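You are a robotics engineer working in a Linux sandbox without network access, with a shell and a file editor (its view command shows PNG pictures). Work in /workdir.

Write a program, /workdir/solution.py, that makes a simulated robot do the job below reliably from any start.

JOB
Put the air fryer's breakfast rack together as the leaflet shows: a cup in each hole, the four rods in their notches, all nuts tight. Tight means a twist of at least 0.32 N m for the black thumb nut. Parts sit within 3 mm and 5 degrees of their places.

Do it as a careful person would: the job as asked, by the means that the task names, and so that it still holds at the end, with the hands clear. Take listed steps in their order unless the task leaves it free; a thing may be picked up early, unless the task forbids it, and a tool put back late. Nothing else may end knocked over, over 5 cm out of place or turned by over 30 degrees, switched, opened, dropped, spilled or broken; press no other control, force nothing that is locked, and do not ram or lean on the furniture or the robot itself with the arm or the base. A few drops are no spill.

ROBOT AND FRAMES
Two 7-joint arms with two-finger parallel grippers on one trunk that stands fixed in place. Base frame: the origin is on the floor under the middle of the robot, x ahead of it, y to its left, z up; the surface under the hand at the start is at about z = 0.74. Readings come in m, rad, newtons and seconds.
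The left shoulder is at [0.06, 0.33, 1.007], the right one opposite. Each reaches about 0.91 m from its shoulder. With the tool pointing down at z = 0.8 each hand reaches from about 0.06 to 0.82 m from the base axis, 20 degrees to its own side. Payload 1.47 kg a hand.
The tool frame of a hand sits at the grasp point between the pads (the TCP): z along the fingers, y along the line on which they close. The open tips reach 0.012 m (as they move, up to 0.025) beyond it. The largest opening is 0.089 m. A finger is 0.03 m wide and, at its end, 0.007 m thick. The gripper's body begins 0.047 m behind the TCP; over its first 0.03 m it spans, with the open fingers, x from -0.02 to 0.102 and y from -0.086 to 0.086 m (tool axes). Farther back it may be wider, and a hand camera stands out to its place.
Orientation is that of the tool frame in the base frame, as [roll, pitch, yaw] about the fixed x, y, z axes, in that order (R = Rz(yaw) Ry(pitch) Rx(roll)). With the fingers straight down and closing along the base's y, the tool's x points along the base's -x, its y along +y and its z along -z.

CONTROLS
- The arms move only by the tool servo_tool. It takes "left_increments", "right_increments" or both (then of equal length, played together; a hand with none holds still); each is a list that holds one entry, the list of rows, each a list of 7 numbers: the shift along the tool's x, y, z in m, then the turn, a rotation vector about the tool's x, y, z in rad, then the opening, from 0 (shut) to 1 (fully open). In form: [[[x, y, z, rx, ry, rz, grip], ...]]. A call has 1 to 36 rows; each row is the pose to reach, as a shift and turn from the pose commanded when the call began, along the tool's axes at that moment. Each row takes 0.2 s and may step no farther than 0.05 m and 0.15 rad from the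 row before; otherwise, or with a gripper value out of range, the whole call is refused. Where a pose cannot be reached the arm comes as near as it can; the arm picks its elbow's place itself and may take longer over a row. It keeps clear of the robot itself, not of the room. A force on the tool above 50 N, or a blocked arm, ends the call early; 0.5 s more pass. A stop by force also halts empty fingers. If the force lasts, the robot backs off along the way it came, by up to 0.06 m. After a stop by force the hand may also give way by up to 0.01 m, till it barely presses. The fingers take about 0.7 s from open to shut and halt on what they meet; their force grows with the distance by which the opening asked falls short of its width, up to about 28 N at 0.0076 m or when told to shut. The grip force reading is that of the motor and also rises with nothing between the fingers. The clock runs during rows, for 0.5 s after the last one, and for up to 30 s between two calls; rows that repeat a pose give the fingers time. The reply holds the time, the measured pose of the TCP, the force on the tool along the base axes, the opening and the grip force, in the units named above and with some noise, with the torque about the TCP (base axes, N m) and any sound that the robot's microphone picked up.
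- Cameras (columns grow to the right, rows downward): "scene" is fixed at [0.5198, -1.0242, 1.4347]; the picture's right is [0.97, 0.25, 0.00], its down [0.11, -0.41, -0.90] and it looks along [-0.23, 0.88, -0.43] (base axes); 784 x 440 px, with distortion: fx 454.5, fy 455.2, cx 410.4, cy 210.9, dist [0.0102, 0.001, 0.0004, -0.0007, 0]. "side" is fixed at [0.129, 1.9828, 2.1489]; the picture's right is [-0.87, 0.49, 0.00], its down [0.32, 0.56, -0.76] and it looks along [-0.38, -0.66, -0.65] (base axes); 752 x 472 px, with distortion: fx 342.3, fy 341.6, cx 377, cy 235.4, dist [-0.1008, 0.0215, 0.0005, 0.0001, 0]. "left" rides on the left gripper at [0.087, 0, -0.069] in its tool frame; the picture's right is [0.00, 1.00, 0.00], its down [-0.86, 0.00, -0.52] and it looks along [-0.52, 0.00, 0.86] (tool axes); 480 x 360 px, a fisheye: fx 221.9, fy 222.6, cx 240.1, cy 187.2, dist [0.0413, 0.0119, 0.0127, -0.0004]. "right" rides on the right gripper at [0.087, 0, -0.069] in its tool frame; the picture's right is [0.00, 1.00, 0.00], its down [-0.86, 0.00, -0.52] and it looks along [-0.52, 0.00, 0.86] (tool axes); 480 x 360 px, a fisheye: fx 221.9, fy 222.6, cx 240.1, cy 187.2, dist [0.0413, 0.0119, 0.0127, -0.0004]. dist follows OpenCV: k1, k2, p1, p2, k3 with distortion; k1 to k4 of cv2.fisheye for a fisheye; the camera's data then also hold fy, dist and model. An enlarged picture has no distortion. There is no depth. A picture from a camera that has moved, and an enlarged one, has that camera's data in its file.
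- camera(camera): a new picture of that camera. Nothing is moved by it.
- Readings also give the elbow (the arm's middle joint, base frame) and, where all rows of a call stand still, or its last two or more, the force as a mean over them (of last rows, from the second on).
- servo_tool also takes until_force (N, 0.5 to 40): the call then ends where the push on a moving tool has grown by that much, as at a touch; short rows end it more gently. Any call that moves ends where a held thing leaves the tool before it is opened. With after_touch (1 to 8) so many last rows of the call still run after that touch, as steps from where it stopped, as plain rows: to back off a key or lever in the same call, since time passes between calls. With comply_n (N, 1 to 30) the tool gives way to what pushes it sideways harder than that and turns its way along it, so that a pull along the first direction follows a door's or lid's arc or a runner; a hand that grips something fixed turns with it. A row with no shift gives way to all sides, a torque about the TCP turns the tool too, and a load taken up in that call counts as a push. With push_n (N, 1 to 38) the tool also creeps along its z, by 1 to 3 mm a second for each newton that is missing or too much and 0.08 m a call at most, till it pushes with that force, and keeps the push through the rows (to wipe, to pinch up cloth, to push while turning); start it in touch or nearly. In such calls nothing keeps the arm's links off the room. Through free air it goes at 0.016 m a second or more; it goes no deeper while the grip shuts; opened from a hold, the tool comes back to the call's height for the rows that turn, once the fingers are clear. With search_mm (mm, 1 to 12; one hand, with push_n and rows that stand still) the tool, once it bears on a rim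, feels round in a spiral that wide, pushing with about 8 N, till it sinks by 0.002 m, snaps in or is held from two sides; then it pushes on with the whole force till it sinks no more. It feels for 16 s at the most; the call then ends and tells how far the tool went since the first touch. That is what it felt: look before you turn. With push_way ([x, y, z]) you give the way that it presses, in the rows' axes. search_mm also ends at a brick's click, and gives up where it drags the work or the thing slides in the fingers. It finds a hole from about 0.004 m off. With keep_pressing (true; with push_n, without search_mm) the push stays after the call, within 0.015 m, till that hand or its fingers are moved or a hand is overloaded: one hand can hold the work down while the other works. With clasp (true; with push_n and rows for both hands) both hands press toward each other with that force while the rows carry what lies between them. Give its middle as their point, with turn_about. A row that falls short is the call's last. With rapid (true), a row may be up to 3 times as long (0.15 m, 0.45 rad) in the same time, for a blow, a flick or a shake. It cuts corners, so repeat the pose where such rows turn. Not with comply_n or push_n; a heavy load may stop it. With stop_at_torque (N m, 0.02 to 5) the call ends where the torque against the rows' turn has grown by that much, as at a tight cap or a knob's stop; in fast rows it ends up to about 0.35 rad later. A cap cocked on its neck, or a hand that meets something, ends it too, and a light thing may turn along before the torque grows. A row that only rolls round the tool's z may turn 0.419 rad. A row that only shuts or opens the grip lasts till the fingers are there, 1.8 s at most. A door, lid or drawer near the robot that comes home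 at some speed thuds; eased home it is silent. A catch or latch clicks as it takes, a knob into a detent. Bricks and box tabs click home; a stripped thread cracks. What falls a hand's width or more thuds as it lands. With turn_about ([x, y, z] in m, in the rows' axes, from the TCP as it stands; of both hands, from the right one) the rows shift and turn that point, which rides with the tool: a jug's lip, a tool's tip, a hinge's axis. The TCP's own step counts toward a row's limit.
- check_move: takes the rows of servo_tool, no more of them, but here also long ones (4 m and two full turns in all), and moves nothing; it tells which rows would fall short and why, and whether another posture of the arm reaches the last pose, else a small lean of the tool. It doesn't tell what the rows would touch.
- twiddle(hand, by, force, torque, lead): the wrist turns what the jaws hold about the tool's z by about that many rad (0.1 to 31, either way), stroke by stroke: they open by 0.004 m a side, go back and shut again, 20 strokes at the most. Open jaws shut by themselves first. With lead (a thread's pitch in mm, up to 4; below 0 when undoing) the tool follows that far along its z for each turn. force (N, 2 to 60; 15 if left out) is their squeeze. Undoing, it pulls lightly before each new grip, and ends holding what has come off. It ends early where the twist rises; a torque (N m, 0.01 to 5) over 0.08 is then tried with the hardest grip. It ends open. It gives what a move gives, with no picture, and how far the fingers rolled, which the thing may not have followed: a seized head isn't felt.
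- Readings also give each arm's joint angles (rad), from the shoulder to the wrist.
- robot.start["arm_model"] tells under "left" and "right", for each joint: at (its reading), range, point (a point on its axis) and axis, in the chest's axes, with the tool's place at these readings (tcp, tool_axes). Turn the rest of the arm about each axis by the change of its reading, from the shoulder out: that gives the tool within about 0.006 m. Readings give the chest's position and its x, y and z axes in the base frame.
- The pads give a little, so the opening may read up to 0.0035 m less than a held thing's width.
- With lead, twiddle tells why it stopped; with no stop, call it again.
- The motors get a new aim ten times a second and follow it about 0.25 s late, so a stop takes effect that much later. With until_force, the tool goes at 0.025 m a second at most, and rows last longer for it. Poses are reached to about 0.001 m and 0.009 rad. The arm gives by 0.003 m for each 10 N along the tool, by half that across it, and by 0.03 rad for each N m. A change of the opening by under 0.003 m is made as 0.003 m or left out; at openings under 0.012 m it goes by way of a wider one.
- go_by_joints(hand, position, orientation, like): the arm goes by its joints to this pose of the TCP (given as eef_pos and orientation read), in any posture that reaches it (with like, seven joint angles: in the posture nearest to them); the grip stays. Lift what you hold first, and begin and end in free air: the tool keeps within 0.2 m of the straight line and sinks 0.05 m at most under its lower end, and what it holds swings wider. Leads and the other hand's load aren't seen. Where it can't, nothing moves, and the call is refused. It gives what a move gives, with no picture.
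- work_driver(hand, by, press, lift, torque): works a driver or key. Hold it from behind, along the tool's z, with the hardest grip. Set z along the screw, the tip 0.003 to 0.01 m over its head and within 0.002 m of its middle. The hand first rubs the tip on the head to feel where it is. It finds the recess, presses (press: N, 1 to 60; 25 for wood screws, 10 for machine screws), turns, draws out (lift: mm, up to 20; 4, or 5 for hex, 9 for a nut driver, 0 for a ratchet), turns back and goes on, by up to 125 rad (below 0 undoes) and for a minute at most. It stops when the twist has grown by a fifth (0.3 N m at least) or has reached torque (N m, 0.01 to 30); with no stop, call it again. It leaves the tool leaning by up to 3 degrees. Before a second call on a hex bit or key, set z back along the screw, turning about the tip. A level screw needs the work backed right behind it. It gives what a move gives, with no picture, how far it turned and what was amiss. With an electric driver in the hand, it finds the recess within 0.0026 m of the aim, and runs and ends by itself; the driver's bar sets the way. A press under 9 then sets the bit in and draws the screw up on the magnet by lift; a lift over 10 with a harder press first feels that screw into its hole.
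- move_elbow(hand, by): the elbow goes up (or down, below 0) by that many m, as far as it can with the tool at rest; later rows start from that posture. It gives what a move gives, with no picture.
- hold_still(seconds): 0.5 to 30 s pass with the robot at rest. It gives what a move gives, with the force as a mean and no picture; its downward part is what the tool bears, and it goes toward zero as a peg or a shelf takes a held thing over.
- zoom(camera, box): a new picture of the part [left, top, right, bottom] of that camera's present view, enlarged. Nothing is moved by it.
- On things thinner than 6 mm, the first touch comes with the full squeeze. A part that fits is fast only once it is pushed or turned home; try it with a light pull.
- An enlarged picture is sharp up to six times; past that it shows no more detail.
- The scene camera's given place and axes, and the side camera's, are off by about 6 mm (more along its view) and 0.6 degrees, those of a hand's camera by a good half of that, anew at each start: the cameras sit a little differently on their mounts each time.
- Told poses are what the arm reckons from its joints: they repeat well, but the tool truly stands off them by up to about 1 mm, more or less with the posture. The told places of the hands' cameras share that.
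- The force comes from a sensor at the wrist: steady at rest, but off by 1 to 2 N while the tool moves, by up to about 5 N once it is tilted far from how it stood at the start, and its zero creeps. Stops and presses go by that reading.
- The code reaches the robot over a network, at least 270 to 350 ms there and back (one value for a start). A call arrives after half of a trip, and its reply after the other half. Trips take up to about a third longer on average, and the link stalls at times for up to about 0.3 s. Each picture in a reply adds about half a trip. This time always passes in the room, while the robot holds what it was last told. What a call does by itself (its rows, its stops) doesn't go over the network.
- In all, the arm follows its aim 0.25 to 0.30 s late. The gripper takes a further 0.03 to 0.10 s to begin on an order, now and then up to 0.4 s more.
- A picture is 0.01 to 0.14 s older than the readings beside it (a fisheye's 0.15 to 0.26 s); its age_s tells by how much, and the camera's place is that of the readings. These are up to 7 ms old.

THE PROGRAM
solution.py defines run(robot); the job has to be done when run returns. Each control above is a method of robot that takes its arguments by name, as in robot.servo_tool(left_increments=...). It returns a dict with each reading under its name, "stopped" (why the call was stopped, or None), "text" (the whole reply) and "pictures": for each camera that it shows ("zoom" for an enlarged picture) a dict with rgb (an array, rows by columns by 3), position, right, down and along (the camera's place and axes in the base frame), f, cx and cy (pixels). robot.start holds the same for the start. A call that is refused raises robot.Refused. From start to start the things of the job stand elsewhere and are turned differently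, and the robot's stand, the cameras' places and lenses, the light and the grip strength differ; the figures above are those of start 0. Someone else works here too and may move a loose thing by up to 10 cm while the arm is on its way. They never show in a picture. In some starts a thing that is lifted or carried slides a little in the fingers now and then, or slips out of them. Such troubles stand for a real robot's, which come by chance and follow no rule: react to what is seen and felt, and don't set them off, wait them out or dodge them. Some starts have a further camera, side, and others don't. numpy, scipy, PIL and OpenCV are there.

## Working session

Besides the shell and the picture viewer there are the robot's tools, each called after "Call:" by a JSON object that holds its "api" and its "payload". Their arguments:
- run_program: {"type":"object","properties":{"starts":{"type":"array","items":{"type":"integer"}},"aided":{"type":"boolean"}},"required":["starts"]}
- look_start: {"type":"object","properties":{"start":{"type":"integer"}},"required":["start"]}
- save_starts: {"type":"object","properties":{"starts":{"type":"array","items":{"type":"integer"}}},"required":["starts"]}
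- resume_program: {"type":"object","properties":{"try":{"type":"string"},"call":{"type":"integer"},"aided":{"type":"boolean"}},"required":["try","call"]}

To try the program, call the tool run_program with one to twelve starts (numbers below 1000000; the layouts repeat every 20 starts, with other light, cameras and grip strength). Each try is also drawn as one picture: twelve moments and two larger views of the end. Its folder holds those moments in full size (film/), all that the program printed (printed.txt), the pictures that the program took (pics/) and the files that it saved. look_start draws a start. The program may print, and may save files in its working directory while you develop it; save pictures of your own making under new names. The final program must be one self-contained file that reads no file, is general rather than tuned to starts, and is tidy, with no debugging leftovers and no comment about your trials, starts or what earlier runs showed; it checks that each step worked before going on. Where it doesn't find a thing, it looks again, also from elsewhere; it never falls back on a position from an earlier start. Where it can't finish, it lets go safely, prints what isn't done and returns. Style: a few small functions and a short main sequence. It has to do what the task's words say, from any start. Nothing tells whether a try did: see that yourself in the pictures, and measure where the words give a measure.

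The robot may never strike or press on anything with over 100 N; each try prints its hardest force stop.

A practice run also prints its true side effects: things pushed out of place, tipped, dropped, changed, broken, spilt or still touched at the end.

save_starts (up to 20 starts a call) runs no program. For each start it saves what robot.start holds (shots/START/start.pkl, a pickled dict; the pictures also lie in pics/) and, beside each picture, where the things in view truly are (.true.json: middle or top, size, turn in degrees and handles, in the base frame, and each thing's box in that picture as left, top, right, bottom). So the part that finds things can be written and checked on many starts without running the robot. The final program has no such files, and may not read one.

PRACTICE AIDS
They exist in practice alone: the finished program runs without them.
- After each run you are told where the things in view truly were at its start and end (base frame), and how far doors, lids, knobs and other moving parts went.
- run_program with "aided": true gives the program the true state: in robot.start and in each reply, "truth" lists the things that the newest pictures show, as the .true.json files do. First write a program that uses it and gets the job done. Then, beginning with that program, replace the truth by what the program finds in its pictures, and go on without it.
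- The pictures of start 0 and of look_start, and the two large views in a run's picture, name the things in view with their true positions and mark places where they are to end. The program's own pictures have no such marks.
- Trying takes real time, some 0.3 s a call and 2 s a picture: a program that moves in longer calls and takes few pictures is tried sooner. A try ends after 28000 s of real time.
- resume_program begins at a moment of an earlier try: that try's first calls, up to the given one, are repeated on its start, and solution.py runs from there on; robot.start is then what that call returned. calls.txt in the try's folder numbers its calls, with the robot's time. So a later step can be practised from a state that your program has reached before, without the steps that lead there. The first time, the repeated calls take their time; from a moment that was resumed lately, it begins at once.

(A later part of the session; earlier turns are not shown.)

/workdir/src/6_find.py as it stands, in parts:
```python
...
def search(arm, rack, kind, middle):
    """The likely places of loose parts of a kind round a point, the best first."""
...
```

Call:
{"api": "run_program", "payload": {"starts": [20,21,23,24,26,27]}}

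```text
start 20: the program ran to its end; ended at 966 s after 660 calls; force stops 0; side effects: none; picture: runs/037_start20/film.png
truly, at the start (base frame, m): rack base middle [0.475, 0.138, 0.79], turned 177.0 degrees; cup plate middle [0.55, 0.415, 0.766], turned -90.0 degrees; egg cup middle [0.433, 0.519, 0.759], turned -143.0 degrees; egg cup middle [0.425, 0.415, 0.759], turned -90.0 degrees; egg cup middle [0.425, 0.339, 0.759], turned -90.0 degrees; egg cup middle [0.351, 0.491, 0.759], turned -90.0 degrees; egg cup middle [0.351, 0.415, 0.759], turned -90.0 degrees; egg cup middle [0.351, 0.339, 0.759], turned -90.0 degrees; side frame middle [0.613, -0.11, 0.775], turned -90.0 degrees; keeper bar middle [0.531, -0.11, 0.756], turned -90.0 degrees; side frame middle [0.573, -0.11, 0.775], turned -90.0 degrees; keeper bar middle [0.493, -0.11, 0.756], turned -90.0 degrees; sausage rod middle [0.453, -0.155, 0.758], turned 0.0 degrees; sausage rod middle [0.415, -0.155, 0.758], turned 0.0 degrees; sausage rod middle [0.377, -0.155, 0.758], turned 0.0 degrees; sausage rod middle [0.339, -0.155, 0.758], turned 0.0 degrees
truly, at the end (base frame, m): rack base middle [0.413, 0.091, 0.79], turned -180.0 degrees; cup plate middle [0.412, 0.09, 0.769], turned -180.0 degrees; egg cup middle [0.412, 0.121, 0.759], turned 75.0 degrees; egg cup middle [0.466, 0.059, 0.759], turned 75.0 degrees; egg cup middle [0.464, 0.122, 0.759], turned 162.0 degrees; egg cup middle [0.413, 0.056, 0.759], turned 72.0 degrees; egg cup middle [0.359, 0.122, 0.759], turned -107.0 degrees; egg cup middle [0.36, 0.058, 0.759], turned -88.0 degrees; side frame middle [0.505, 0.092, 0.792], turned -90.0 degrees; keeper bar middle [0.532, -0.109, 0.756], turned -90.0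 degrees; side frame middle [0.575, -0.122, 0.757], turned -93.0 degrees; keeper bar middle [0.493, -0.11, 0.756], turned -90.0 degrees; sausage rod middle [0.452, -0.155, 0.758], turned 0.0 degrees; sausage rod middle [0.414, -0.155, 0.758], turned 0.0 degrees; sausage rod middle [0.376, -0.155, 0.758], turned 0.0 degrees; sausage rod middle [0.338, -0.155, 0.758], turned 0.0 degrees
step 1 call 105 Attempt 1: dropped egg cup
step 2 call 151 Attempt 1: dropped egg cup
step 3 call 200 Attempt 1: dropped egg cup
step 6 call 317 Attempt 1: the egg cup wasn't in the fingers as it should be
step 7 call 364 Attempt 1: dropped side frame
step 7 call 377 Attempt 2: the fingers met something on the way to the side frame
step 7 call 399 Attempt 3: the fingers met something on the way to the side frame
step 8 call 484 Attempt 1: the fingers met something on the way to the side frame
step 8 call 527 Attempt 2: the fingers met something on the way to the side frame
step 8 call 570 Attempt 3: the fingers met something on the way to the side frame
step 8 call 613 Attempt 4: the fingers met something on the way to the side frame
step 8 call 656 Attempt 5: the fingers met something on the way to the side frame
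Not done: side frame, sausage rod, sausage rod, sausage rod, sausage rod, keeper bar, keeper bar, thumb nut, thumb nut, thumb nut, thumb nut, tightening the nuts
real 617

start 21: the program ran to its end; ended at 1503 s after 1018 calls; force stops 0; side effects: none; picture: runs/037_start21/film.png
truly, at the start (base frame, m): rack base middle [0.551, 0.073, 0.79], turned 106.0 degrees; cup plate middle [0.615, 0.369, 0.766], turned -90.0 degrees; egg cup middle [0.49, 0.445, 0.759], turned -90.0 degrees; egg cup middle [0.49, 0.369, 0.759], turned -90.0 degrees; egg cup middle [0.49, 0.293, 0.759], turned -90.0 degrees; egg cup middle [0.416, 0.445, 0.759], turned -90.0 degrees; egg cup middle [0.416, 0.369, 0.759], turned -90.0 degrees; egg cup middle [0.416, 0.293, 0.759], turned -90.0 degrees; side frame middle [0.663, -0.16, 0.775], turned -90.0 degrees; keeper bar middle [0.581, -0.16, 0.756], turned -90.0 degrees; side frame middle [0.623, -0.16, 0.775], turned -90.0 degrees; keeper bar middle [0.543, -0.16, 0.756], turned -90.0 degrees; sausage rod middle [0.503, -0.205, 0.758], turned 0.0 degrees; sausage rod middle [0.465, -0.205, 0.758], turned 0.0 degrees; sausage rod middle [0.427, -0.205, 0.758], turned 0.0 degrees; sausage rod middle [0.389, -0.205, 0.758], turned 0.0 degrees
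truly, at the end (base frame, m): rack base middle [0.467, 0.04, 0.79], turned -180.0 degrees; cup plate middle [0.467, 0.039, 0.769], turned -180.0 degrees; egg cup middle [0.467, 0.072, 0.759], turned 126.0 degrees; egg cup middle [0.52, 0.073, 0.759], turned 85.0 degrees; egg cup middle [0.52, 0.009, 0.759], turned 95.0 degrees; egg cup middle [0.467, 0.007, 0.759], turned 173.0 degrees; egg cup middle [0.414, 0.072, 0.759], turned -169.0 degrees; egg cup middle [0.415, 0.008, 0.759], turned -171.0 degrees; side frame middle [0.559, 0.04, 0.792], turned -90.0 degrees; keeper bar middle [0.579, -0.161, 0.756], turned -77.0 degrees; side frame middle [0.375, 0.039, 0.792], turned -90.0 degrees; keeper bar middle [0.549, -0.158, 0.756], turned -85.0 degrees; sausage rod middle [0.467, -0.001, 0.814], turned -90.0 degrees; sausage rod middle [0.467, 0.025, 0.814], turned -90.0 degrees; sausage rod middle [0.466, 0.08, 0.814], turned -90.0 degrees; sausage rod middle [0.468, 0.052, 0.814], turned -90.0 degrees
step 1 call 104 Attempt 1: dropped egg cup
step 1 call 118 Attempt 2: stopped in row 1 (left hand): the held thing left the tool; the commanded pose is now the measured one
step 1 call 130 Attempt 3: stopped in row 4 (left hand): the held thing left the tool; the commanded pose is now the measured one
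step 5 call 267 Attempt 1: dropped egg cup
step 6 call 345 Attempt 1: dropped egg cup
step 7 call 424 Attempt 1: dropped side frame
step 7 call 447 Attempt 2: the fingers met something on the way to the side frame
step 7 call 485 Attempt 3: the fingers met something on the way to the side frame
step 7 call 507 Attempt 4: the fingers met something on the way to the side frame
step 8 call 600 Attempt 1: dropped side frame
step 8 call 620 Attempt 2: stopped in row 4 (right hand): the held thing left the tool; the commanded pose is now the measured one
step 10 call 746 Attempt 1: dropped sausage rod
step 13 call 933 Attempt 1: the fingers met something on the way to the keeper bar
step 13 call 953 Attempt 2: the fingers met something on the way to the keeper bar
step 13 call 973 Attempt 3: the fingers met something on the way to the keeper bar
step 13 call 993 Attempt 4: the fingers met something on the way to the keeper bar
step 13 call 1014 Attempt 5: the fingers met something on the way to the keeper bar
Not done: keeper bar, keeper bar, thumb nut, thumb nut, thumb nut, thumb nut, tightening the nuts
real 978

start 23: the program ran to its end; ended at 945 s after 629 calls; force stops 0; side effects: none; picture: runs/037_start23/film.png
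truly, at the start (base frame, m): rack base middle [0.41, 0.17, 0.79], turned -177.0 degrees; cup plate middle [0.5, 0.465, 0.766], turned -90.0 degrees; egg cup middle [0.37, 0.549, 0.759], turned 61.0 degrees; egg cup middle [0.375, 0.465, 0.759], turned -90.0 degrees; egg cup middle [0.375, 0.389, 0.759], turned -90.0 degrees; egg cup middle [0.301, 0.541, 0.759], turned -90.0 degrees; egg cup middle [0.301, 0.465, 0.759], turned -90.0 degrees; egg cup middle [0.301, 0.389, 0.759], turned -90.0 degrees; side frame middle [0.563, -0.06, 0.775], turned -90.0 degrees; keeper bar middle [0.481, -0.06, 0.756], turned -90.0 degrees; side frame middle [0.523, -0.06, 0.775], turned -90.0 degrees; keeper bar middle [0.443, -0.06, 0.756], turned -90.0 degrees; sausage rod middle [0.402, -0.105, 0.758], turned 0.0 degrees; sausage rod middle [0.364, -0.105, 0.758], turned 0.0 degrees; sausage rod middle [0.326, -0.105, 0.758], turned 0.0 degrees; sausage rod middle [0.288, -0.105, 0.758], turned 0.0 degrees
truly, at the end (base frame, m): rack base middle [0.367, 0.14, 0.79], turned 180.0 degrees; cup plate middle [0.367, 0.139, 0.769], turned 180.0 degrees; egg cup middle [0.367, 0.171, 0.759], turned -117.0 degrees; egg cup middle [0.367, 0.107, 0.759], turned 157.0 degrees; egg cup middle [0.42, 0.107, 0.759], turned 77.0 degrees; egg cup middle [0.314, 0.172, 0.759], turned -120.0 degrees; egg cup middle [0.42, 0.171, 0.759], turned 60.0 degrees; egg cup middle [0.313, 0.108, 0.759], turned -33.0 degrees; side frame middle [0.46, 0.14, 0.792], turned -90.0 degrees; keeper bar middle [0.463, -0.065, 0.756], turned -84.0 degrees; side frame middle [0.499, -0.048, 0.758], turned -82.0 degrees; keeper bar middle [0.426, -0.064, 0.756], turned -88.0 degrees; sausage rod middle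 [0.387, -0.111, 0.758], turned 3.0 degrees; sausage rod middle [0.349, -0.112, 0.758], turned 2.0 degrees; sausage rod middle [0.311, -0.114, 0.758], turned 2.0 degrees; sausage rod middle [0.273, -0.115, 0.758], turned 2.0 degrees
step 0 call 56 Attempt 1: dropped cup plate
step 1 call 121 Attempt 1: dropped egg cup
step 3 call 197 Attempt 1: dropped egg cup
step 7 call 368 Attempt 1: dropped side frame
step 8 call 445 Attempt 1: the fingers missed the side frame
step 8 call 489 Attempt 2: the fingers missed the side frame
step 8 call 534 Attempt 3: the fingers missed the side frame
step 8 call 579 Attempt 4: the fingers missed the side frame
step 8 call 624 Attempt 5: the fingers missed the side frame
Not done: side frame, sausage rod, sausage rod, sausage rod, sausage rod, keeper bar, keeper bar, thumb nut, thumb nut, thumb nut, thumb nut, tightening the nuts
real 630

start 24: the program ran to its end; ended at 462 s after 281 calls; force stops 0; side effects: none; picture: runs/037_start24/film.png
truly, at the start (base frame, m): rack base middle [0.443, 0.088, 0.79], turned -154.0 degrees; cup plate middle [0.5, 0.365, 0.766], turned -90.0 degrees; egg cup middle [0.375, 0.441, 0.759], turned -90.0 degrees; egg cup middle [0.375, 0.365, 0.759], turned -90.0 degrees; egg cup middle [0.375, 0.289, 0.759], turned -90.0 degrees; egg cup middle [0.301, 0.441, 0.759], turned -90.0 degrees; egg cup middle [0.301, 0.365, 0.759], turned -90.0 degrees; egg cup middle [0.301, 0.289, 0.759], turned -90.0 degrees; side frame middle [0.563, -0.16, 0.775], turned -90.0 degrees; keeper bar middle [0.481, -0.16, 0.756], turned -90.0 degrees; side frame middle [0.523, -0.16, 0.775], turned -90.0 degrees; keeper bar middle [0.443, -0.16, 0.756], turned -90.0 degrees; sausage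 rod middle [0.403, -0.205, 0.758], turned 0.0 degrees; sausage rod middle [0.365, -0.205, 0.758], turned 0.0 degrees; sausage rod middle [0.327, -0.205, 0.758], turned 0.0 degrees; sausage rod middle [0.289, -0.205, 0.758], turned 0.0 degrees
truly, at the end (base frame, m): rack base middle [0.364, 0.041, 0.79], turned -180.0 degrees; cup plate middle [0.363, 0.04, 0.769], turned -180.0 degrees; egg cup middle [0.363, 0.073, 0.759], turned 161.0 degrees; egg cup middle [0.363, 0.007, 0.759], turned 173.0 degrees; egg cup middle [0.416, 0.008, 0.759], turned 98.0 degrees; egg cup middle [0.417, 0.072, 0.759], turned 66.0 degrees; egg cup middle [0.282, 0.337, 0.763], turned -38.0 degrees; egg cup middle [0.299, 0.29, 0.759], turned -89.0 degrees; side frame middle [0.563, -0.16, 0.775], turned -90.0 degrees; keeper bar middle [0.481, -0.16, 0.756], turned -90.0 degrees; side frame middle [0.523, -0.16, 0.775], turned -90.0 degrees; keeper bar middle [0.443, -0.16, 0.756], turned -90.0 degrees; sausage rod middle [0.403, -0.205, 0.758], turned 0.0 degrees; sausage rod middle [0.365, -0.205, 0.758], turned 0.0 degrees; sausage rod middle [0.327, -0.205, 0.758], turned 0.0 degrees; sausage rod middle [0.289, -0.205, 0.758], turned 0.0 degrees
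step 5 call 222 Attempt 1: dropped egg cup
step 5 call 244 Attempt 2: the fingers met something on the way to the egg cup
step 5 call 255 Attempt 3: the fingers met something on the way to the egg cup
step 5 call 266 Attempt 4: the fingers met something on the way to the egg cup
step 5 call 277 Attempt 5: the fingers met something on the way to the egg cup
Not done: egg cup, egg cup, side frame, side frame, sausage rod, sausage rod, sausage rod, sausage rod, keeper bar, keeper bar, thumb nut, thumb nut, thumb nut, thumb nut, tightening the nuts
real 282

start 26: the program ran to its end; ended at 540 s after 315 calls; force stops 0; side effects: none; picture: runs/037_start26/film.png
truly, at the start (base frame, m): rack base middle [0.546, 0.166, 0.79], turned -101.0 degrees; cup plate middle [0.55, 0.465, 0.766], turned -90.0 degrees; egg cup middle [0.425, 0.541, 0.759], turned -90.0 degrees; egg cup middle [0.425, 0.465, 0.759], turned -90.0 degrees; egg cup middle [0.425, 0.389, 0.759], turned -90.0 degrees; egg cup middle [0.351, 0.541, 0.759], turned -90.0 degrees; egg cup middle [0.351, 0.465, 0.759], turned -90.0 degrees; egg cup middle [0.351, 0.389, 0.759], turned -90.0 degrees; side frame middle [0.613, -0.06, 0.775], turned -90.0 degrees; keeper bar middle [0.531, -0.06, 0.756], turned -90.0 degrees; side frame middle [0.573, -0.06, 0.775], turned -90.0 degrees; keeper bar middle [0.493, -0.06, 0.756], turned -90.0 degrees; sausage rod middle [0.452, -0.105, 0.758], turned 0.0 degrees; sausage rod middle [0.414, -0.105, 0.758], turned 0.0 degrees; sausage rod middle [0.376, -0.105, 0.758], turned 0.0 degrees; sausage rod middle [0.338, -0.105, 0.758], turned 0.0 degrees
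truly, at the end (base frame, m): rack base middle [0.414, 0.14, 0.79], turned 180.0 degrees; cup plate middle [0.413, 0.139, 0.769], turned 0.0 degrees; egg cup middle [0.448, 0.522, 0.763], turned -94.0 degrees; egg cup middle [0.413, 0.172, 0.759], turned 163.0 degrees; egg cup middle [0.36, 0.107, 0.759], turned -100.0 degrees; egg cup middle [0.414, 0.108, 0.759], turned 160.0 degrees; egg cup middle [0.36, 0.172, 0.759], turned -114.0 degrees; egg cup middle [0.37, 0.387, 0.763], turned -116.0 degrees; side frame middle [0.613, -0.06, 0.775], turned -90.0 degrees; keeper bar middle [0.531, -0.06, 0.756], turned -90.0 degrees; side frame middle [0.573, -0.06, 0.775], turned -90.0 degrees; keeper bar middle [0.493, -0.06, 0.756], turned -90.0 degrees; sausage rod middle [0.452, -0.105, 0.758], turned 0.0 degrees; sausage rod middle [0.414, -0.105, 0.758], turned 0.0 degrees; sausage rod middle [0.376, -0.105, 0.758], turned 0.0 degrees; sausage rod middle [0.338, -0.105, 0.758], turned 0.0 degrees
step 0 call 54 Attempt 1: stopped in row 3 (left hand): the held thing left the tool; the commanded pose is now the measured one
step 1 call 120 Attempt 1: dropped egg cup
step 5 call 258 Attempt 1: dropped egg cup
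step 5 call 288 Attempt 2: stopped in row 9 (left hand): the arm was blocked (forearm on something outside); the commanded pose is now the measured one
step 5 call 293 Attempt 3: stopped in row 13 (left hand): the arm was blocked (hand on something outside); the commanded pose is now the measured one
step 5 call 298 Attempt 4: stopped in row 13 (left hand): the arm was blocked (hand on something outside); the commanded pose is now the measured one
step 5 call 303 Attempt 5: stopped in row 12 (left hand): the arm was blocked (hand on something outside); the commanded pose is now the measured one
Not done: egg cup, egg cup, side frame, side frame, sausage rod, sausage rod, sausage rod, sausage rod, keeper bar, keeper bar, thumb nut, thumb nut, thumb nut, thumb nut, tightening the nuts
real 337

start 27: the program ran to its end; ended at 1489 s after 1034 calls; force stops 0; side effects: none; picture: runs/037_start27/film.png
truly, at the start (base frame, m): rack base middle [0.507, 0.011, 0.79], turned 18.0 degrees; cup plate middle [0.547, 0.31, 0.766], turned -93.0 degrees; egg cup middle [0.426, 0.392, 0.759], turned -93.0 degrees; egg cup middle [0.422, 0.316, 0.759], turned -93.0 degrees; egg cup middle [0.418, 0.241, 0.759], turned -93.0 degrees; egg cup middle [0.352, 0.396, 0.759], turned -93.0 degrees; egg cup middle [0.348, 0.32, 0.759], turned -93.0 degrees; egg cup middle [0.344, 0.244, 0.759], turned -93.0 degrees; side frame middle [0.613, -0.21, 0.775], turned -90.0 degrees; keeper bar middle [0.531, -0.21, 0.756], turned -90.0 degrees; side frame middle [0.573, -0.21, 0.775], turned -90.0 degrees; keeper bar middle [0.493, -0.21, 0.756], turned -90.0 degrees; sausage rod middle [0.453, -0.255, 0.758], turned 0.0 degrees; sausage rod middle [0.415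, -0.255, 0.758], turned 0.0 degrees; sausage rod middle [0.377, -0.255, 0.758], turned 0.0 degrees; sausage rod middle [0.339, -0.255, 0.758], turned 0.0 degrees
truly, at the end (base frame, m): rack base middle [0.414, -0.01, 0.79], turned 0.0 degrees; cup plate middle [0.414, -0.01, 0.769], turned 180.0 degrees; egg cup middle [0.361, 0.022, 0.759], turned -103.0 degrees; egg cup middle [0.414, 0.021, 0.759], turned -122.0 degrees; egg cup middle [0.414, -0.043, 0.759], turned 97.0 degrees; egg cup middle [0.361, -0.042, 0.759], turned -107.0 degrees; egg cup middle [0.466, -0.043, 0.759], turned 90.0 degrees; egg cup middle [0.467, 0.022, 0.759], turned 123.0 degrees; side frame middle [0.507, -0.01, 0.792], turned -90.0 degrees; keeper bar middle [0.534, -0.208, 0.756], turned -89.0 degrees; side frame middle [0.323, -0.009, 0.792], turned -90.0 degrees; keeper bar middle [0.517, -0.209, 0.756], turned -88.0 degrees; sausage rod middle [0.473, -0.239, 0.75], turned 0.0 degrees; sausage rod middle [0.414, -0.051, 0.814], turned -90.0 degrees; sausage rod middle [0.415, -0.024, 0.814], turned -90.0 degrees; sausage rod middle [0.414, 0.004, 0.814], turned -90.0 degrees
step 1 call 105 Attempt 1: dropped egg cup
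step 2 call 151 Attempt 1: dropped egg cup
step 3 call 228 Attempt 1: dropped egg cup
step 7 call 365 Attempt 1: dropped side frame
step 8 call 445 Attempt 1: dropped side frame
step 9 call 522 Attempt 1: dropped sausage rod
step 9 call 535 Attempt 2: the fingers met something on the way to the sausage rod
step 12 call 738 Attempt 1: the fingers met something on the way to the sausage rod
step 12 call 811 Attempt 2: the fingers met something on the way to the sausage rod
step 12 call 884 Attempt 3: the fingers met something on the way to the sausage rod
step 12 call 957 Attempt 4: the fingers met something on the way to the sausage rod
step 12 call 1030 Attempt 5: the fingers met something on the way to the sausage rod
Not done: sausage rod, keeper bar, keeper bar, thumb nut, thumb nut, thumb nut, thumb nut, tightening the nuts
real 956
```

```bash
cd /workdir; for s in 20 21 23; do echo "=== $s"; grep -E "INJECTED|met|made room|examined|TROUBLE|gripped" runs/037_start$s/log.txt | tail -$([ $s = 21 ] && echo 14 || echo 12) | cut -c1-190; done; echo == 24; grep -E "met|examined|seen at|cand" runs/037_start24/log.txt | tail -8 | cut -c1-220; echo == 26; grep -A30 "INJECTED" runs/037_start26/log.txt | tail -28 | cut -c1-220; echo == 27;  grep -E "met|made room|examined|seen at" runs/037_start27/log.txt | tail -9 | cut -c1-190
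```

```text
=== 20
[584 863s f220] side frame examined [ 620.11 -116.41  809.75] [ 6.2  1.9 89.7] 0.29
[596 876s f223] side frame examined [ 560.58 -104.5   814.29] [-9.1  4.6 92. ] 0.23
[609 894s f240] side frame examined [ 542.58 -120.44  756.35] [-90.3   5.6  87.2] 0.84
[612 901s f240] met [ 0.42 -0.99 10.12 -0.67 -4.22  0.49] [-0.5 -0.7  0.3] [ 0.04 -0.07  0.01]
[613 903s f240] made room [ -0.57   0.79 -10.29   0.    -0.    -0.  ] 0.0841 [-0.6 -0.4 -0.5]
[613 903s f240] TROUBLE the fingers met something on the way to the side frame
[627 918s f243] side frame examined [ 619.98 -116.28  809.92] [ 3.5  1.5 89.5] 0.29
[639 930s f246] side frame examined [ 569.83 -111.3   815.01] [-3.  -0.4 88.6] 0.2
[652 948s f263] side frame examined [ 542.54 -120.38  756.92] [-90.1   5.6  87.2] 0.94
[655 954s f263] met [-0.19  0.26  9.43 -1.79 -1.16 -1.59] [-0.8 -0.5 -0.1] [ 0.04 -0.1   0.01]
[656 957s f263] made room [ 0.03 -0.61 -9.34 -0.    0.   -0.  ] 0.0841 [-0.6 -0.3 -0.8]
[656 957s f263] TROUBLE the fingers met something on the way to the side frame
=== 21
[953 1415s f398] made room [-0.11  0.73 -5.45  0.    0.   -0.  ] 0.0624 [0.1 1.  1.2]
[953 1415s f398] TROUBLE the fingers met something on the way to the keeper bar
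[969 1432s f401] keeper bar examined [ 548.65 -158.5   760.11] [-5.2 -0.3 94.7] 0.97
[972 1438s f401] met [ 0.42 -0.86  4.41  1.38  1.6  -1.8 ] [-0.2  1.2  1.4] [-0.14 -0.03 -0.03]
[973 1440s f401] made room [-0.53  0.43 -5.48  0.    0.   -0.  ] 0.0624 [-0.3  0.9  1.1]
[973 1440s f401] TROUBLE the fingers met something on the way to the keeper bar
[989 1456s f404] keeper bar examined [ 548.74 -158.49  759.51] [-5.  -0.  94.7] 0.97
[992 1463s f404] met [ 1.   -1.    5.09 -5.11 -1.47  2.58] [-0.6  1.1  1.4] [-0.15 -0.05 -0.03]
[993 1466s f404] made room [-1.28  0.95 -5.83 -2.   -0.   -0.  ] 0.0624 [-0.7  0.8  2.5]
[993 1466s f404] TROUBLE the fingers met something on the way to the keeper bar
[1009 1483s f407] keeper bar examined [ 548.6  -158.43  759.83] [-5.3 -0.4 94.7] 0.98
[1013 1491s f407] met [-0.39 -0.57  4.62 -3.81  1.34  0.62] [-0.3  1.3  1.3] [-0.14 -0.04 -0.03]
[1014 1493s f407] made room [ 0.77  0.5  -5.88  0.    0.   -0.  ] 0.0624 [-1.   0.9  2.3]
[1014 1493s f407] TROUBLE the fingers met something on the way to the keeper bar
=== 23
[534 813s f256] gripped 0.0437 27.6 [1.8 0.8 1.8] [ 0.24 -0.62  0.12 -2.05 -0.52  2.24]
[534 813s f256] TROUBLE the fingers missed the side frame
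[549 829s f259] side frame examined [563.63 -59.46 804.66] [ 8.6  0.6 91.4] 0.34
[561 842s f262] side frame examined [528.93 -56.92 810.32] [10.2  2.2 93.3] 0.21
[574 859s f278] side frame examined [475.28 -51.77 766.61] [-75.2  -0.2  97.1] 0.93
[579 873s f278] gripped 0.0433 28.0 [1.4 0.5 1.7] [-0.02  0.02  0.34 -7.38  0.43  1.83]
[579 873s f278] TROUBLE the fingers missed the side frame
[594 890s f281] side frame examined [562.13 -66.09 812.23] [11.8  0.7 91.8] 0.28
[606 902s f284] side frame examined [527.88 -53.18 814.77] [-6.1 -5.  96.1] 0.27
[619 919s f301] side frame examined [472.77 -52.13 766.76] [-75.1  -0.3  97.4] 0.93
[624 934s f301] gripped 0.0433 27.5 [-0.5 -0.1  1.2] [ 0.14 -0.3   0.49 -3.21 -1.87  2.01]
[624 934s f301] TROUBLE the fingers missed the side frame
== 24
[260 428s f149] egg cup candidates [([0.299, 0.287], 0, '', 0.54), ([0.294, 0.338], 0, '', 0.22)]
[263 432s f150] egg cup seen at [301.22 287.5  773.84] 35.7 0.94
[266 437s f150] met [ 0.49 -0.48 16.38  3.59 -0.   -1.73] [-0.8 -0.3  0.7] [ 0.   -0.09  0.  ]
[266 437s f150] TROUBLE the fingers met something on the way to the egg cup
[271 444s f152] egg cup candidates [([0.299, 0.287], 0, '', 0.55), ([0.294, 0.338], 0, '', 0.22)]
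[274 449s f153] egg cup seen at [300.8  287.73 773.78] -33.0 0.98
[277 455s f153] met [ 0.97  0.35  4.64  1.6  -4.    2.82] [-0.4  0.  -0.1] [-0.01 -0.05  0.  ]
[277 455s f153] TROUBLE the fingers met something on the way to the egg cup
== 26
[263 424s f109] egg cup candidates [([0.368, 0.387], 0, '', 0.28), ([0.449, 0.52], 0, '', 0.23)]
[266 429s f110] egg cup seen at [372.5  385.1  774.57] -0.9 0.37
[274 440s f160] egg cup examined [375.33 372.39 766.85] [  1.8  80.3 -64.6] 0.76
[281 465s f160] jaws 0.034 0.0365 5.9
[282 466s f160] jaws 0.034 0.0365 6.0
[282 466s f160] gripped 0.0365 6.0 [-0.6 -0.1  2.7] [-0.11  0.41  0.84  1.59 -0.   -1.01]
[285 470s f160] REFUSED it found no way there; nothing moved
[288 479s f160] STOP servo_tool stopped in row 9 (left hand): the arm was blocked (forearm on something outside); the commanded pose is now the measured one
[288 479s f160] TEXT servo_tool ['the left forearm leant on something, up to 52 N', 'hardest press of base, trunk or arm so far: 51 N', 'stops so far: 1']
[288 479s f160] TROUBLE stopped in row 9 (left hand): the arm was blocked (forearm on something outside); the commanded pose is now the measured one
[288 479s f160] === step t288 real 298
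[289 481s f160] TEXT servo_tool ['hardest press of base, trunk or arm so far: 51 N', 'stops so far: 1']
[290 483s f160] TEXT servo_tool ['hardest press of base, trunk or arm so far: 51 N', 'stops so far: 1']
[291 488s f160] TEXT go_by_joints ['hardest press of base, trunk or arm so far: 51 N', 'stops so far: 1']
[292 490s f160] TEXT servo_tool ['hardest press of base, trunk or arm so far: 51 N', 'stops so far: 1']
[293 494s f160] STOP servo_tool stopped in row 13 (left hand): the arm was blocked (hand on something outside); the commanded pose is now the measured one
[293 494s f160] TEXT servo_tool ['the left wrist leant on something, up to 52 N', 'hardest press of base, trunk or arm so far: 51 N', 'stops so far: 2']
[293 494s f160] TROUBLE stopped in row 13 (left hand): the arm was blocked (hand on something outside); the commanded pose is now the measured one
[293 494s f160] === step t293 real 307
[294 496s f160] TEXT servo_tool ['hardest press of base, trunk or arm so far: 51 N', 'stops so far: 2']
[295 498s f160] TEXT servo_tool ['hardest press of base, trunk or arm so far: 51 N', 'stops so far: 2']
[296 499s f160] TEXT go_by_joints ['hardest press of base, trunk or arm so far: 51 N', 'stops so far: 2']
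[297 501s f160] TEXT servo_tool ['hardest press of base, trunk or arm so far: 51 N', 'stops so far: 2']
[298 505s f160] STOP servo_tool stopped in row 13 (left hand): the arm was blocked (hand on something outside); the commanded pose is now the measured one
[298 505s f160] TEXT servo_tool ['the left wrist leant on something, up to 52 N', 'hardest press of base, trunk or arm so far: 51 N', 'stops so far: 3']
[298 505s f160] TROUBLE stopped in row 13 (left hand): the arm was blocked (hand on something outside); the commanded pose is now the measured one
[298 505s f160] === step t298 real 314
[299 507s f160] TEXT servo_tool ['hardest press of base, trunk or arm so far: 51 N', 'stops so far: 3']
== 27
[988 1429s f331] sausage rod examined [ 463.19 -251.08  758.23] [ 0.2 -4.9 85.1] 0.31
[993 1435s f332] sausage rod seen at [ 414.7  -254.11  758.7 ] 90.1 0.08
[1003 1446s f334] sausage rod examined [ 421.37 -263.79  768.8 ] [ 0.1  1.7 93.5] 0.11
[1008 1452s f335] sausage rod seen at [ 378.35 -250.85  756.43] 90.1 0.1
[1018 1462s f337] sausage rod examined [ 370.61 -263.32  766.56] [ 0.1  2.3 94.6] 0.16
[1026 1472s f341] sausage rod seen at [ 472.97 -238.97  751.18] 90.2 0.79
[1029 1479s f341] met [ 0.07 -0.92  5.08 -1.54  0.41  2.86] [-0.5  0.6 -0.5] [-0.11 -0.03  0.  ]
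[1030 1481s f341] made room [-0.57  0.31 -3.89 -5.04  1.01 -2.  ] 0.0563 [-0.4 -0.9  3.2]
[1030 1481s f341] TROUBLE the fingers met something on the way to the sausage rod
```

```bash
cd /workdir; python3 - <<'E'
import cv2,glob,numpy as np,re
ims=[]
for s in (20,21,23,24,26,27):
    L=[l for l in open(f'runs/037_start{s}/log.txt') if re.search('examined|seen at',l) and float(l.split()[-1])>.6]
    n=int(re.search(r' f(\d+)\]',L[-1])[1])
    fs=sorted(glob.glob(f'runs/037_start{s}/fits/{n:03d}_*.jpg'))
    fs=[fs[0],fs[-1]] if len(fs)<4 else [fs[0],fs[1]]
    for f in fs:
        im=cv2.resize(cv2.imread(f),(360,360)); cv2.putText(im,str(s),(3,350),0,.8,(0,255,255),2); ims.append(im)
cv2.imwrite('/tmp/s1.png',np.vstack([np.hstack(ims[i:i+4]) for i in range(0,12,4)]))
E
```

```text
(no output)
```

View /tmp/s1.png

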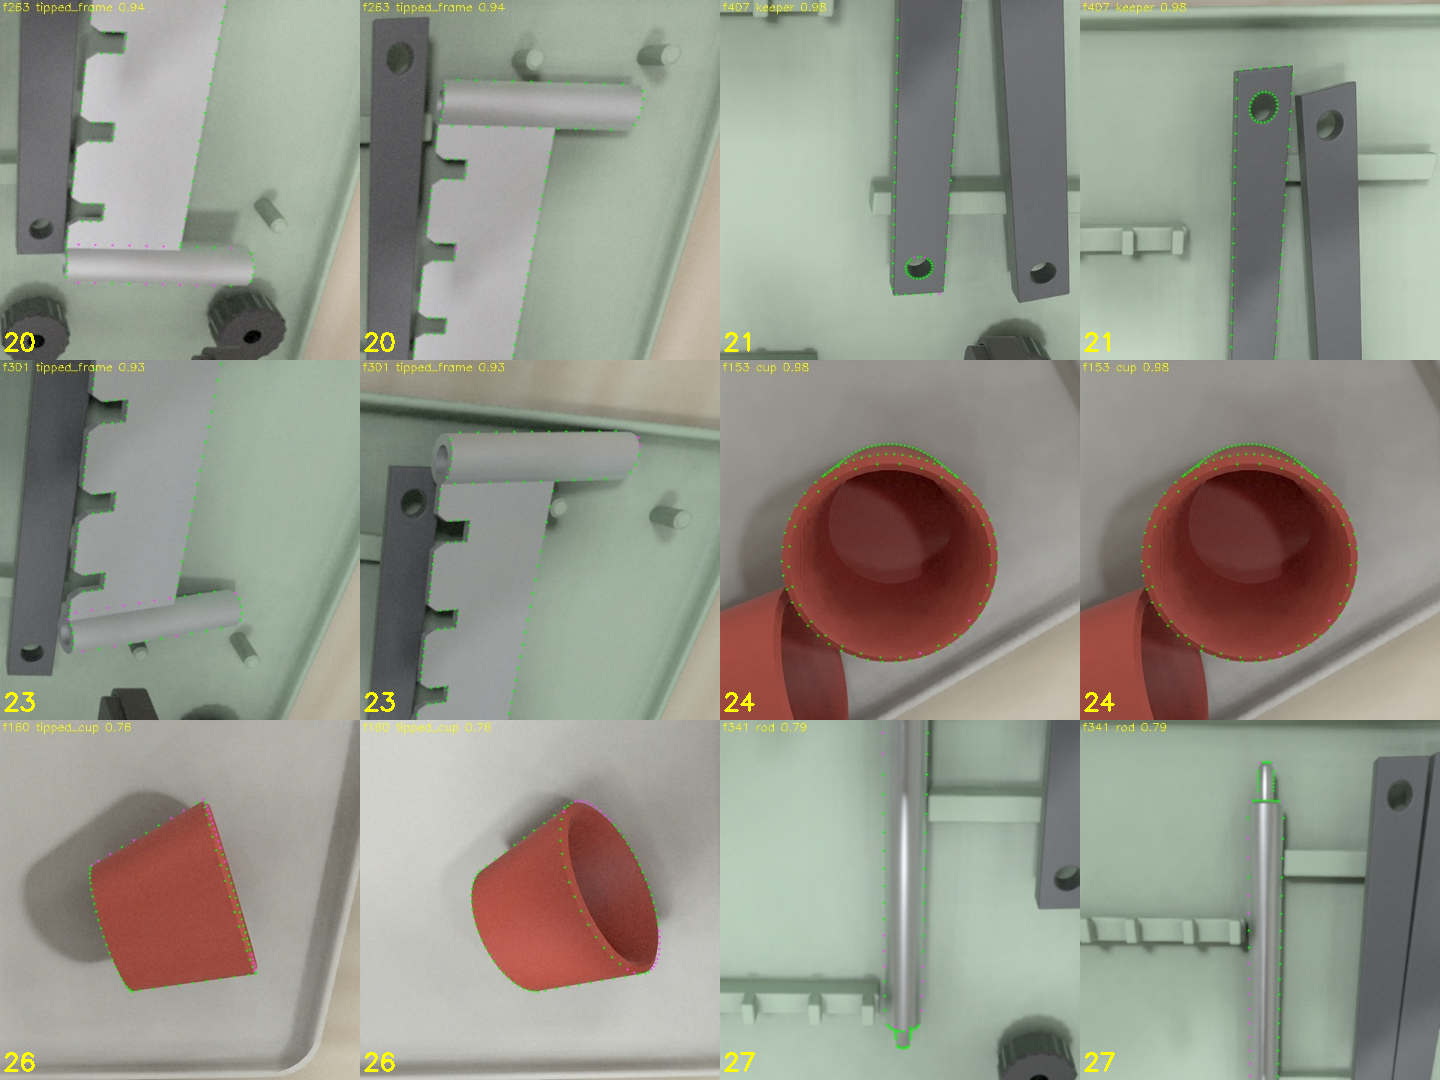

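```bash
cd /workdir; awk -F'[][ ]' '$2>=104 && $2<=150' runs/037_start21/log.txt | cut -c1-200; awk -F'[][ ]' '$2>=600 && $2<=622' runs/037_start21/log.txt | cut -c1-200; grep -c . runs/037_start21/calls.txt; sed -n 112,132p runs/037_start21/calls.txt | tr '\n' ';'
```

```text
[104 178s f56] TEXT servo_tool ['heard: thud']
[104 178s f56] INJECTED egg cup [ 0.    0.    0.18 -0.54  0.29] 0.0696
[104 178s f56] TROUBLE dropped egg cup
[104 178s f56] === step t104 real 113
[109 184s f62] egg cup candidates [([0.5, 0.46], 0, '', 0.67), ([0.489, 0.371], 0, '', 0.57), ([0.415, 0.447], 0, '', 0.57), ([0.415, 0.371], 0, '', 0.53), ([0.49, 0.298], 0, '', 0.41), ([0.416, 0.298
[112 187s f63] egg cup seen at [500.11 458.77 773.04] 73.7 0.94
[116 195s f63] jaws 0.034 0.0349 10.1
[116 195s f63] gripped 0.0349 10.1 [ 0.1 -0.1  0.3] [-0.24 -0.01  0.48  3.59 -2.01 -3.91]
[118 199s f63] STOP servo_tool stopped in row 1 (left hand): the held thing left the tool; the commanded pose is now the measured one
[118 199s f63] TROUBLE stopped in row 1 (left hand): the held thing left the tool; the commanded pose is now the measured one
[118 199s f63] === step t118 real 125
[123 205s f70] egg cup candidates [([0.5, 0.461], 0, '', 0.59), ([0.414, 0.447], 0, '', 0.52), ([0.415, 0.371], 0, '', 0.52), ([0.489, 0.372], 0, '', 0.47), ([0.489, 0.299], 0, '', 0.31), ([0.419, 0.3
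[126 209s f71] egg cup seen at [500.46 459.1  773.47] 73.8 0.93
[130 216s f71] STOP servo_tool stopped in row 4 (left hand): the held thing left the tool; the commanded pose is now the measured one
[130 216s f71] TROUBLE stopped in row 4 (left hand): the held thing left the tool; the commanded pose is now the measured one
[130 216s f71] === step t130 real 134
[131 218s f71] jaws 0.0452 0.0456 0.1
[136 225s f76] egg cup candidates [([0.499, 0.461], 0, '', 0.57), ([0.415, 0.448], 0, '', 0.52), ([0.489, 0.372], 0, '', 0.49), ([0.415, 0.372], 0, '', 0.47), ([0.489, 0.3], 0, '', 0.35)]
[139 228s f77] egg cup seen at [499.57 459.41 773.33] 73.9 0.96
[143 236s f77] jaws 0.034 0.0353 4.5
[144 237s f77] jaws 0.034 0.0353 4.9
[144 237s f77] gripped 0.0353 4.9 [ 0.  -0.5  0.2] [-0.19 -0.15  0.4   1.59  2.    5.  ]
[149 245s f78] grip [-2.29  0.52  0.89  2.45 -6.22 -4.99] 0.75 0.0353
[150 245s f80] rack [ 3.15  3.08 -0.   -0.    0.    5.73] 0.69
[600 941s f315] INJECTED side frame [-0.01  0.01 -0.08 -0.2  -0.15] 0.067
[600 941s f315] TROUBLE dropped side frame
[600 941s f315] === step t600 real 611
[605 950s f327] side frame candidates [([0.553, -0.171], 99, 'T', 0.55), ([0.805, 0.023], 80, 'T', 0.36), ([0.81, 0.0], -100, 'T', 0.33), ([0.549, -0.144], 98, 'T', 0.33), ([0.775, 0.019], 79, 'T', 0.
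[614 961s f329] side frame examined [ 550.55 -142.89  767.32] [-90.1  -0.5  98.6] 0.67
[618 971s f329] jaws 0.029 0.0332 18.2
[619 972s f329] jaws 0.029 0.0332 18.6
[619 972s f329] gripped 0.0332 18.6 [-1.6  0.6  9.7] [  1.21  -2.9    7.02 -12.12  -0.98  -4.02]
[620 974s f329] STOP servo_tool stopped in row 4 (right hand): the held thing left the tool; the commanded pose is now the measured one
[620 974s f329] TROUBLE stopped in row 4 (right hand): the held thing left the tool; the commanded pose is now the measured one
[620 974s f329] === step t620 real 633
1016
112 187.7 s zoom;113 189.3 s servo_tool;114 190.9 s servo_tool;115 192.6 s servo_tool;116 195.4 s servo_tool;117 197.7 s servo_tool;118 198.7 s servo_tool;119 200.6 s servo_tool;120 202.5 s servo_tool;121 203.8 s go_by_joints;122 205.1 s servo_tool;123 205.5 s camera;124 207.6 s go_by_joints;125 208.8 s servo_tool;126 209.2 s zoom;127 210.7 s servo_tool;128 212.4 s servo_tool;129 214.1 s servo_tool;130 216.4 s servo_tool;131 217.9 s servo_tool;132 219.7 s servo_tool;
```

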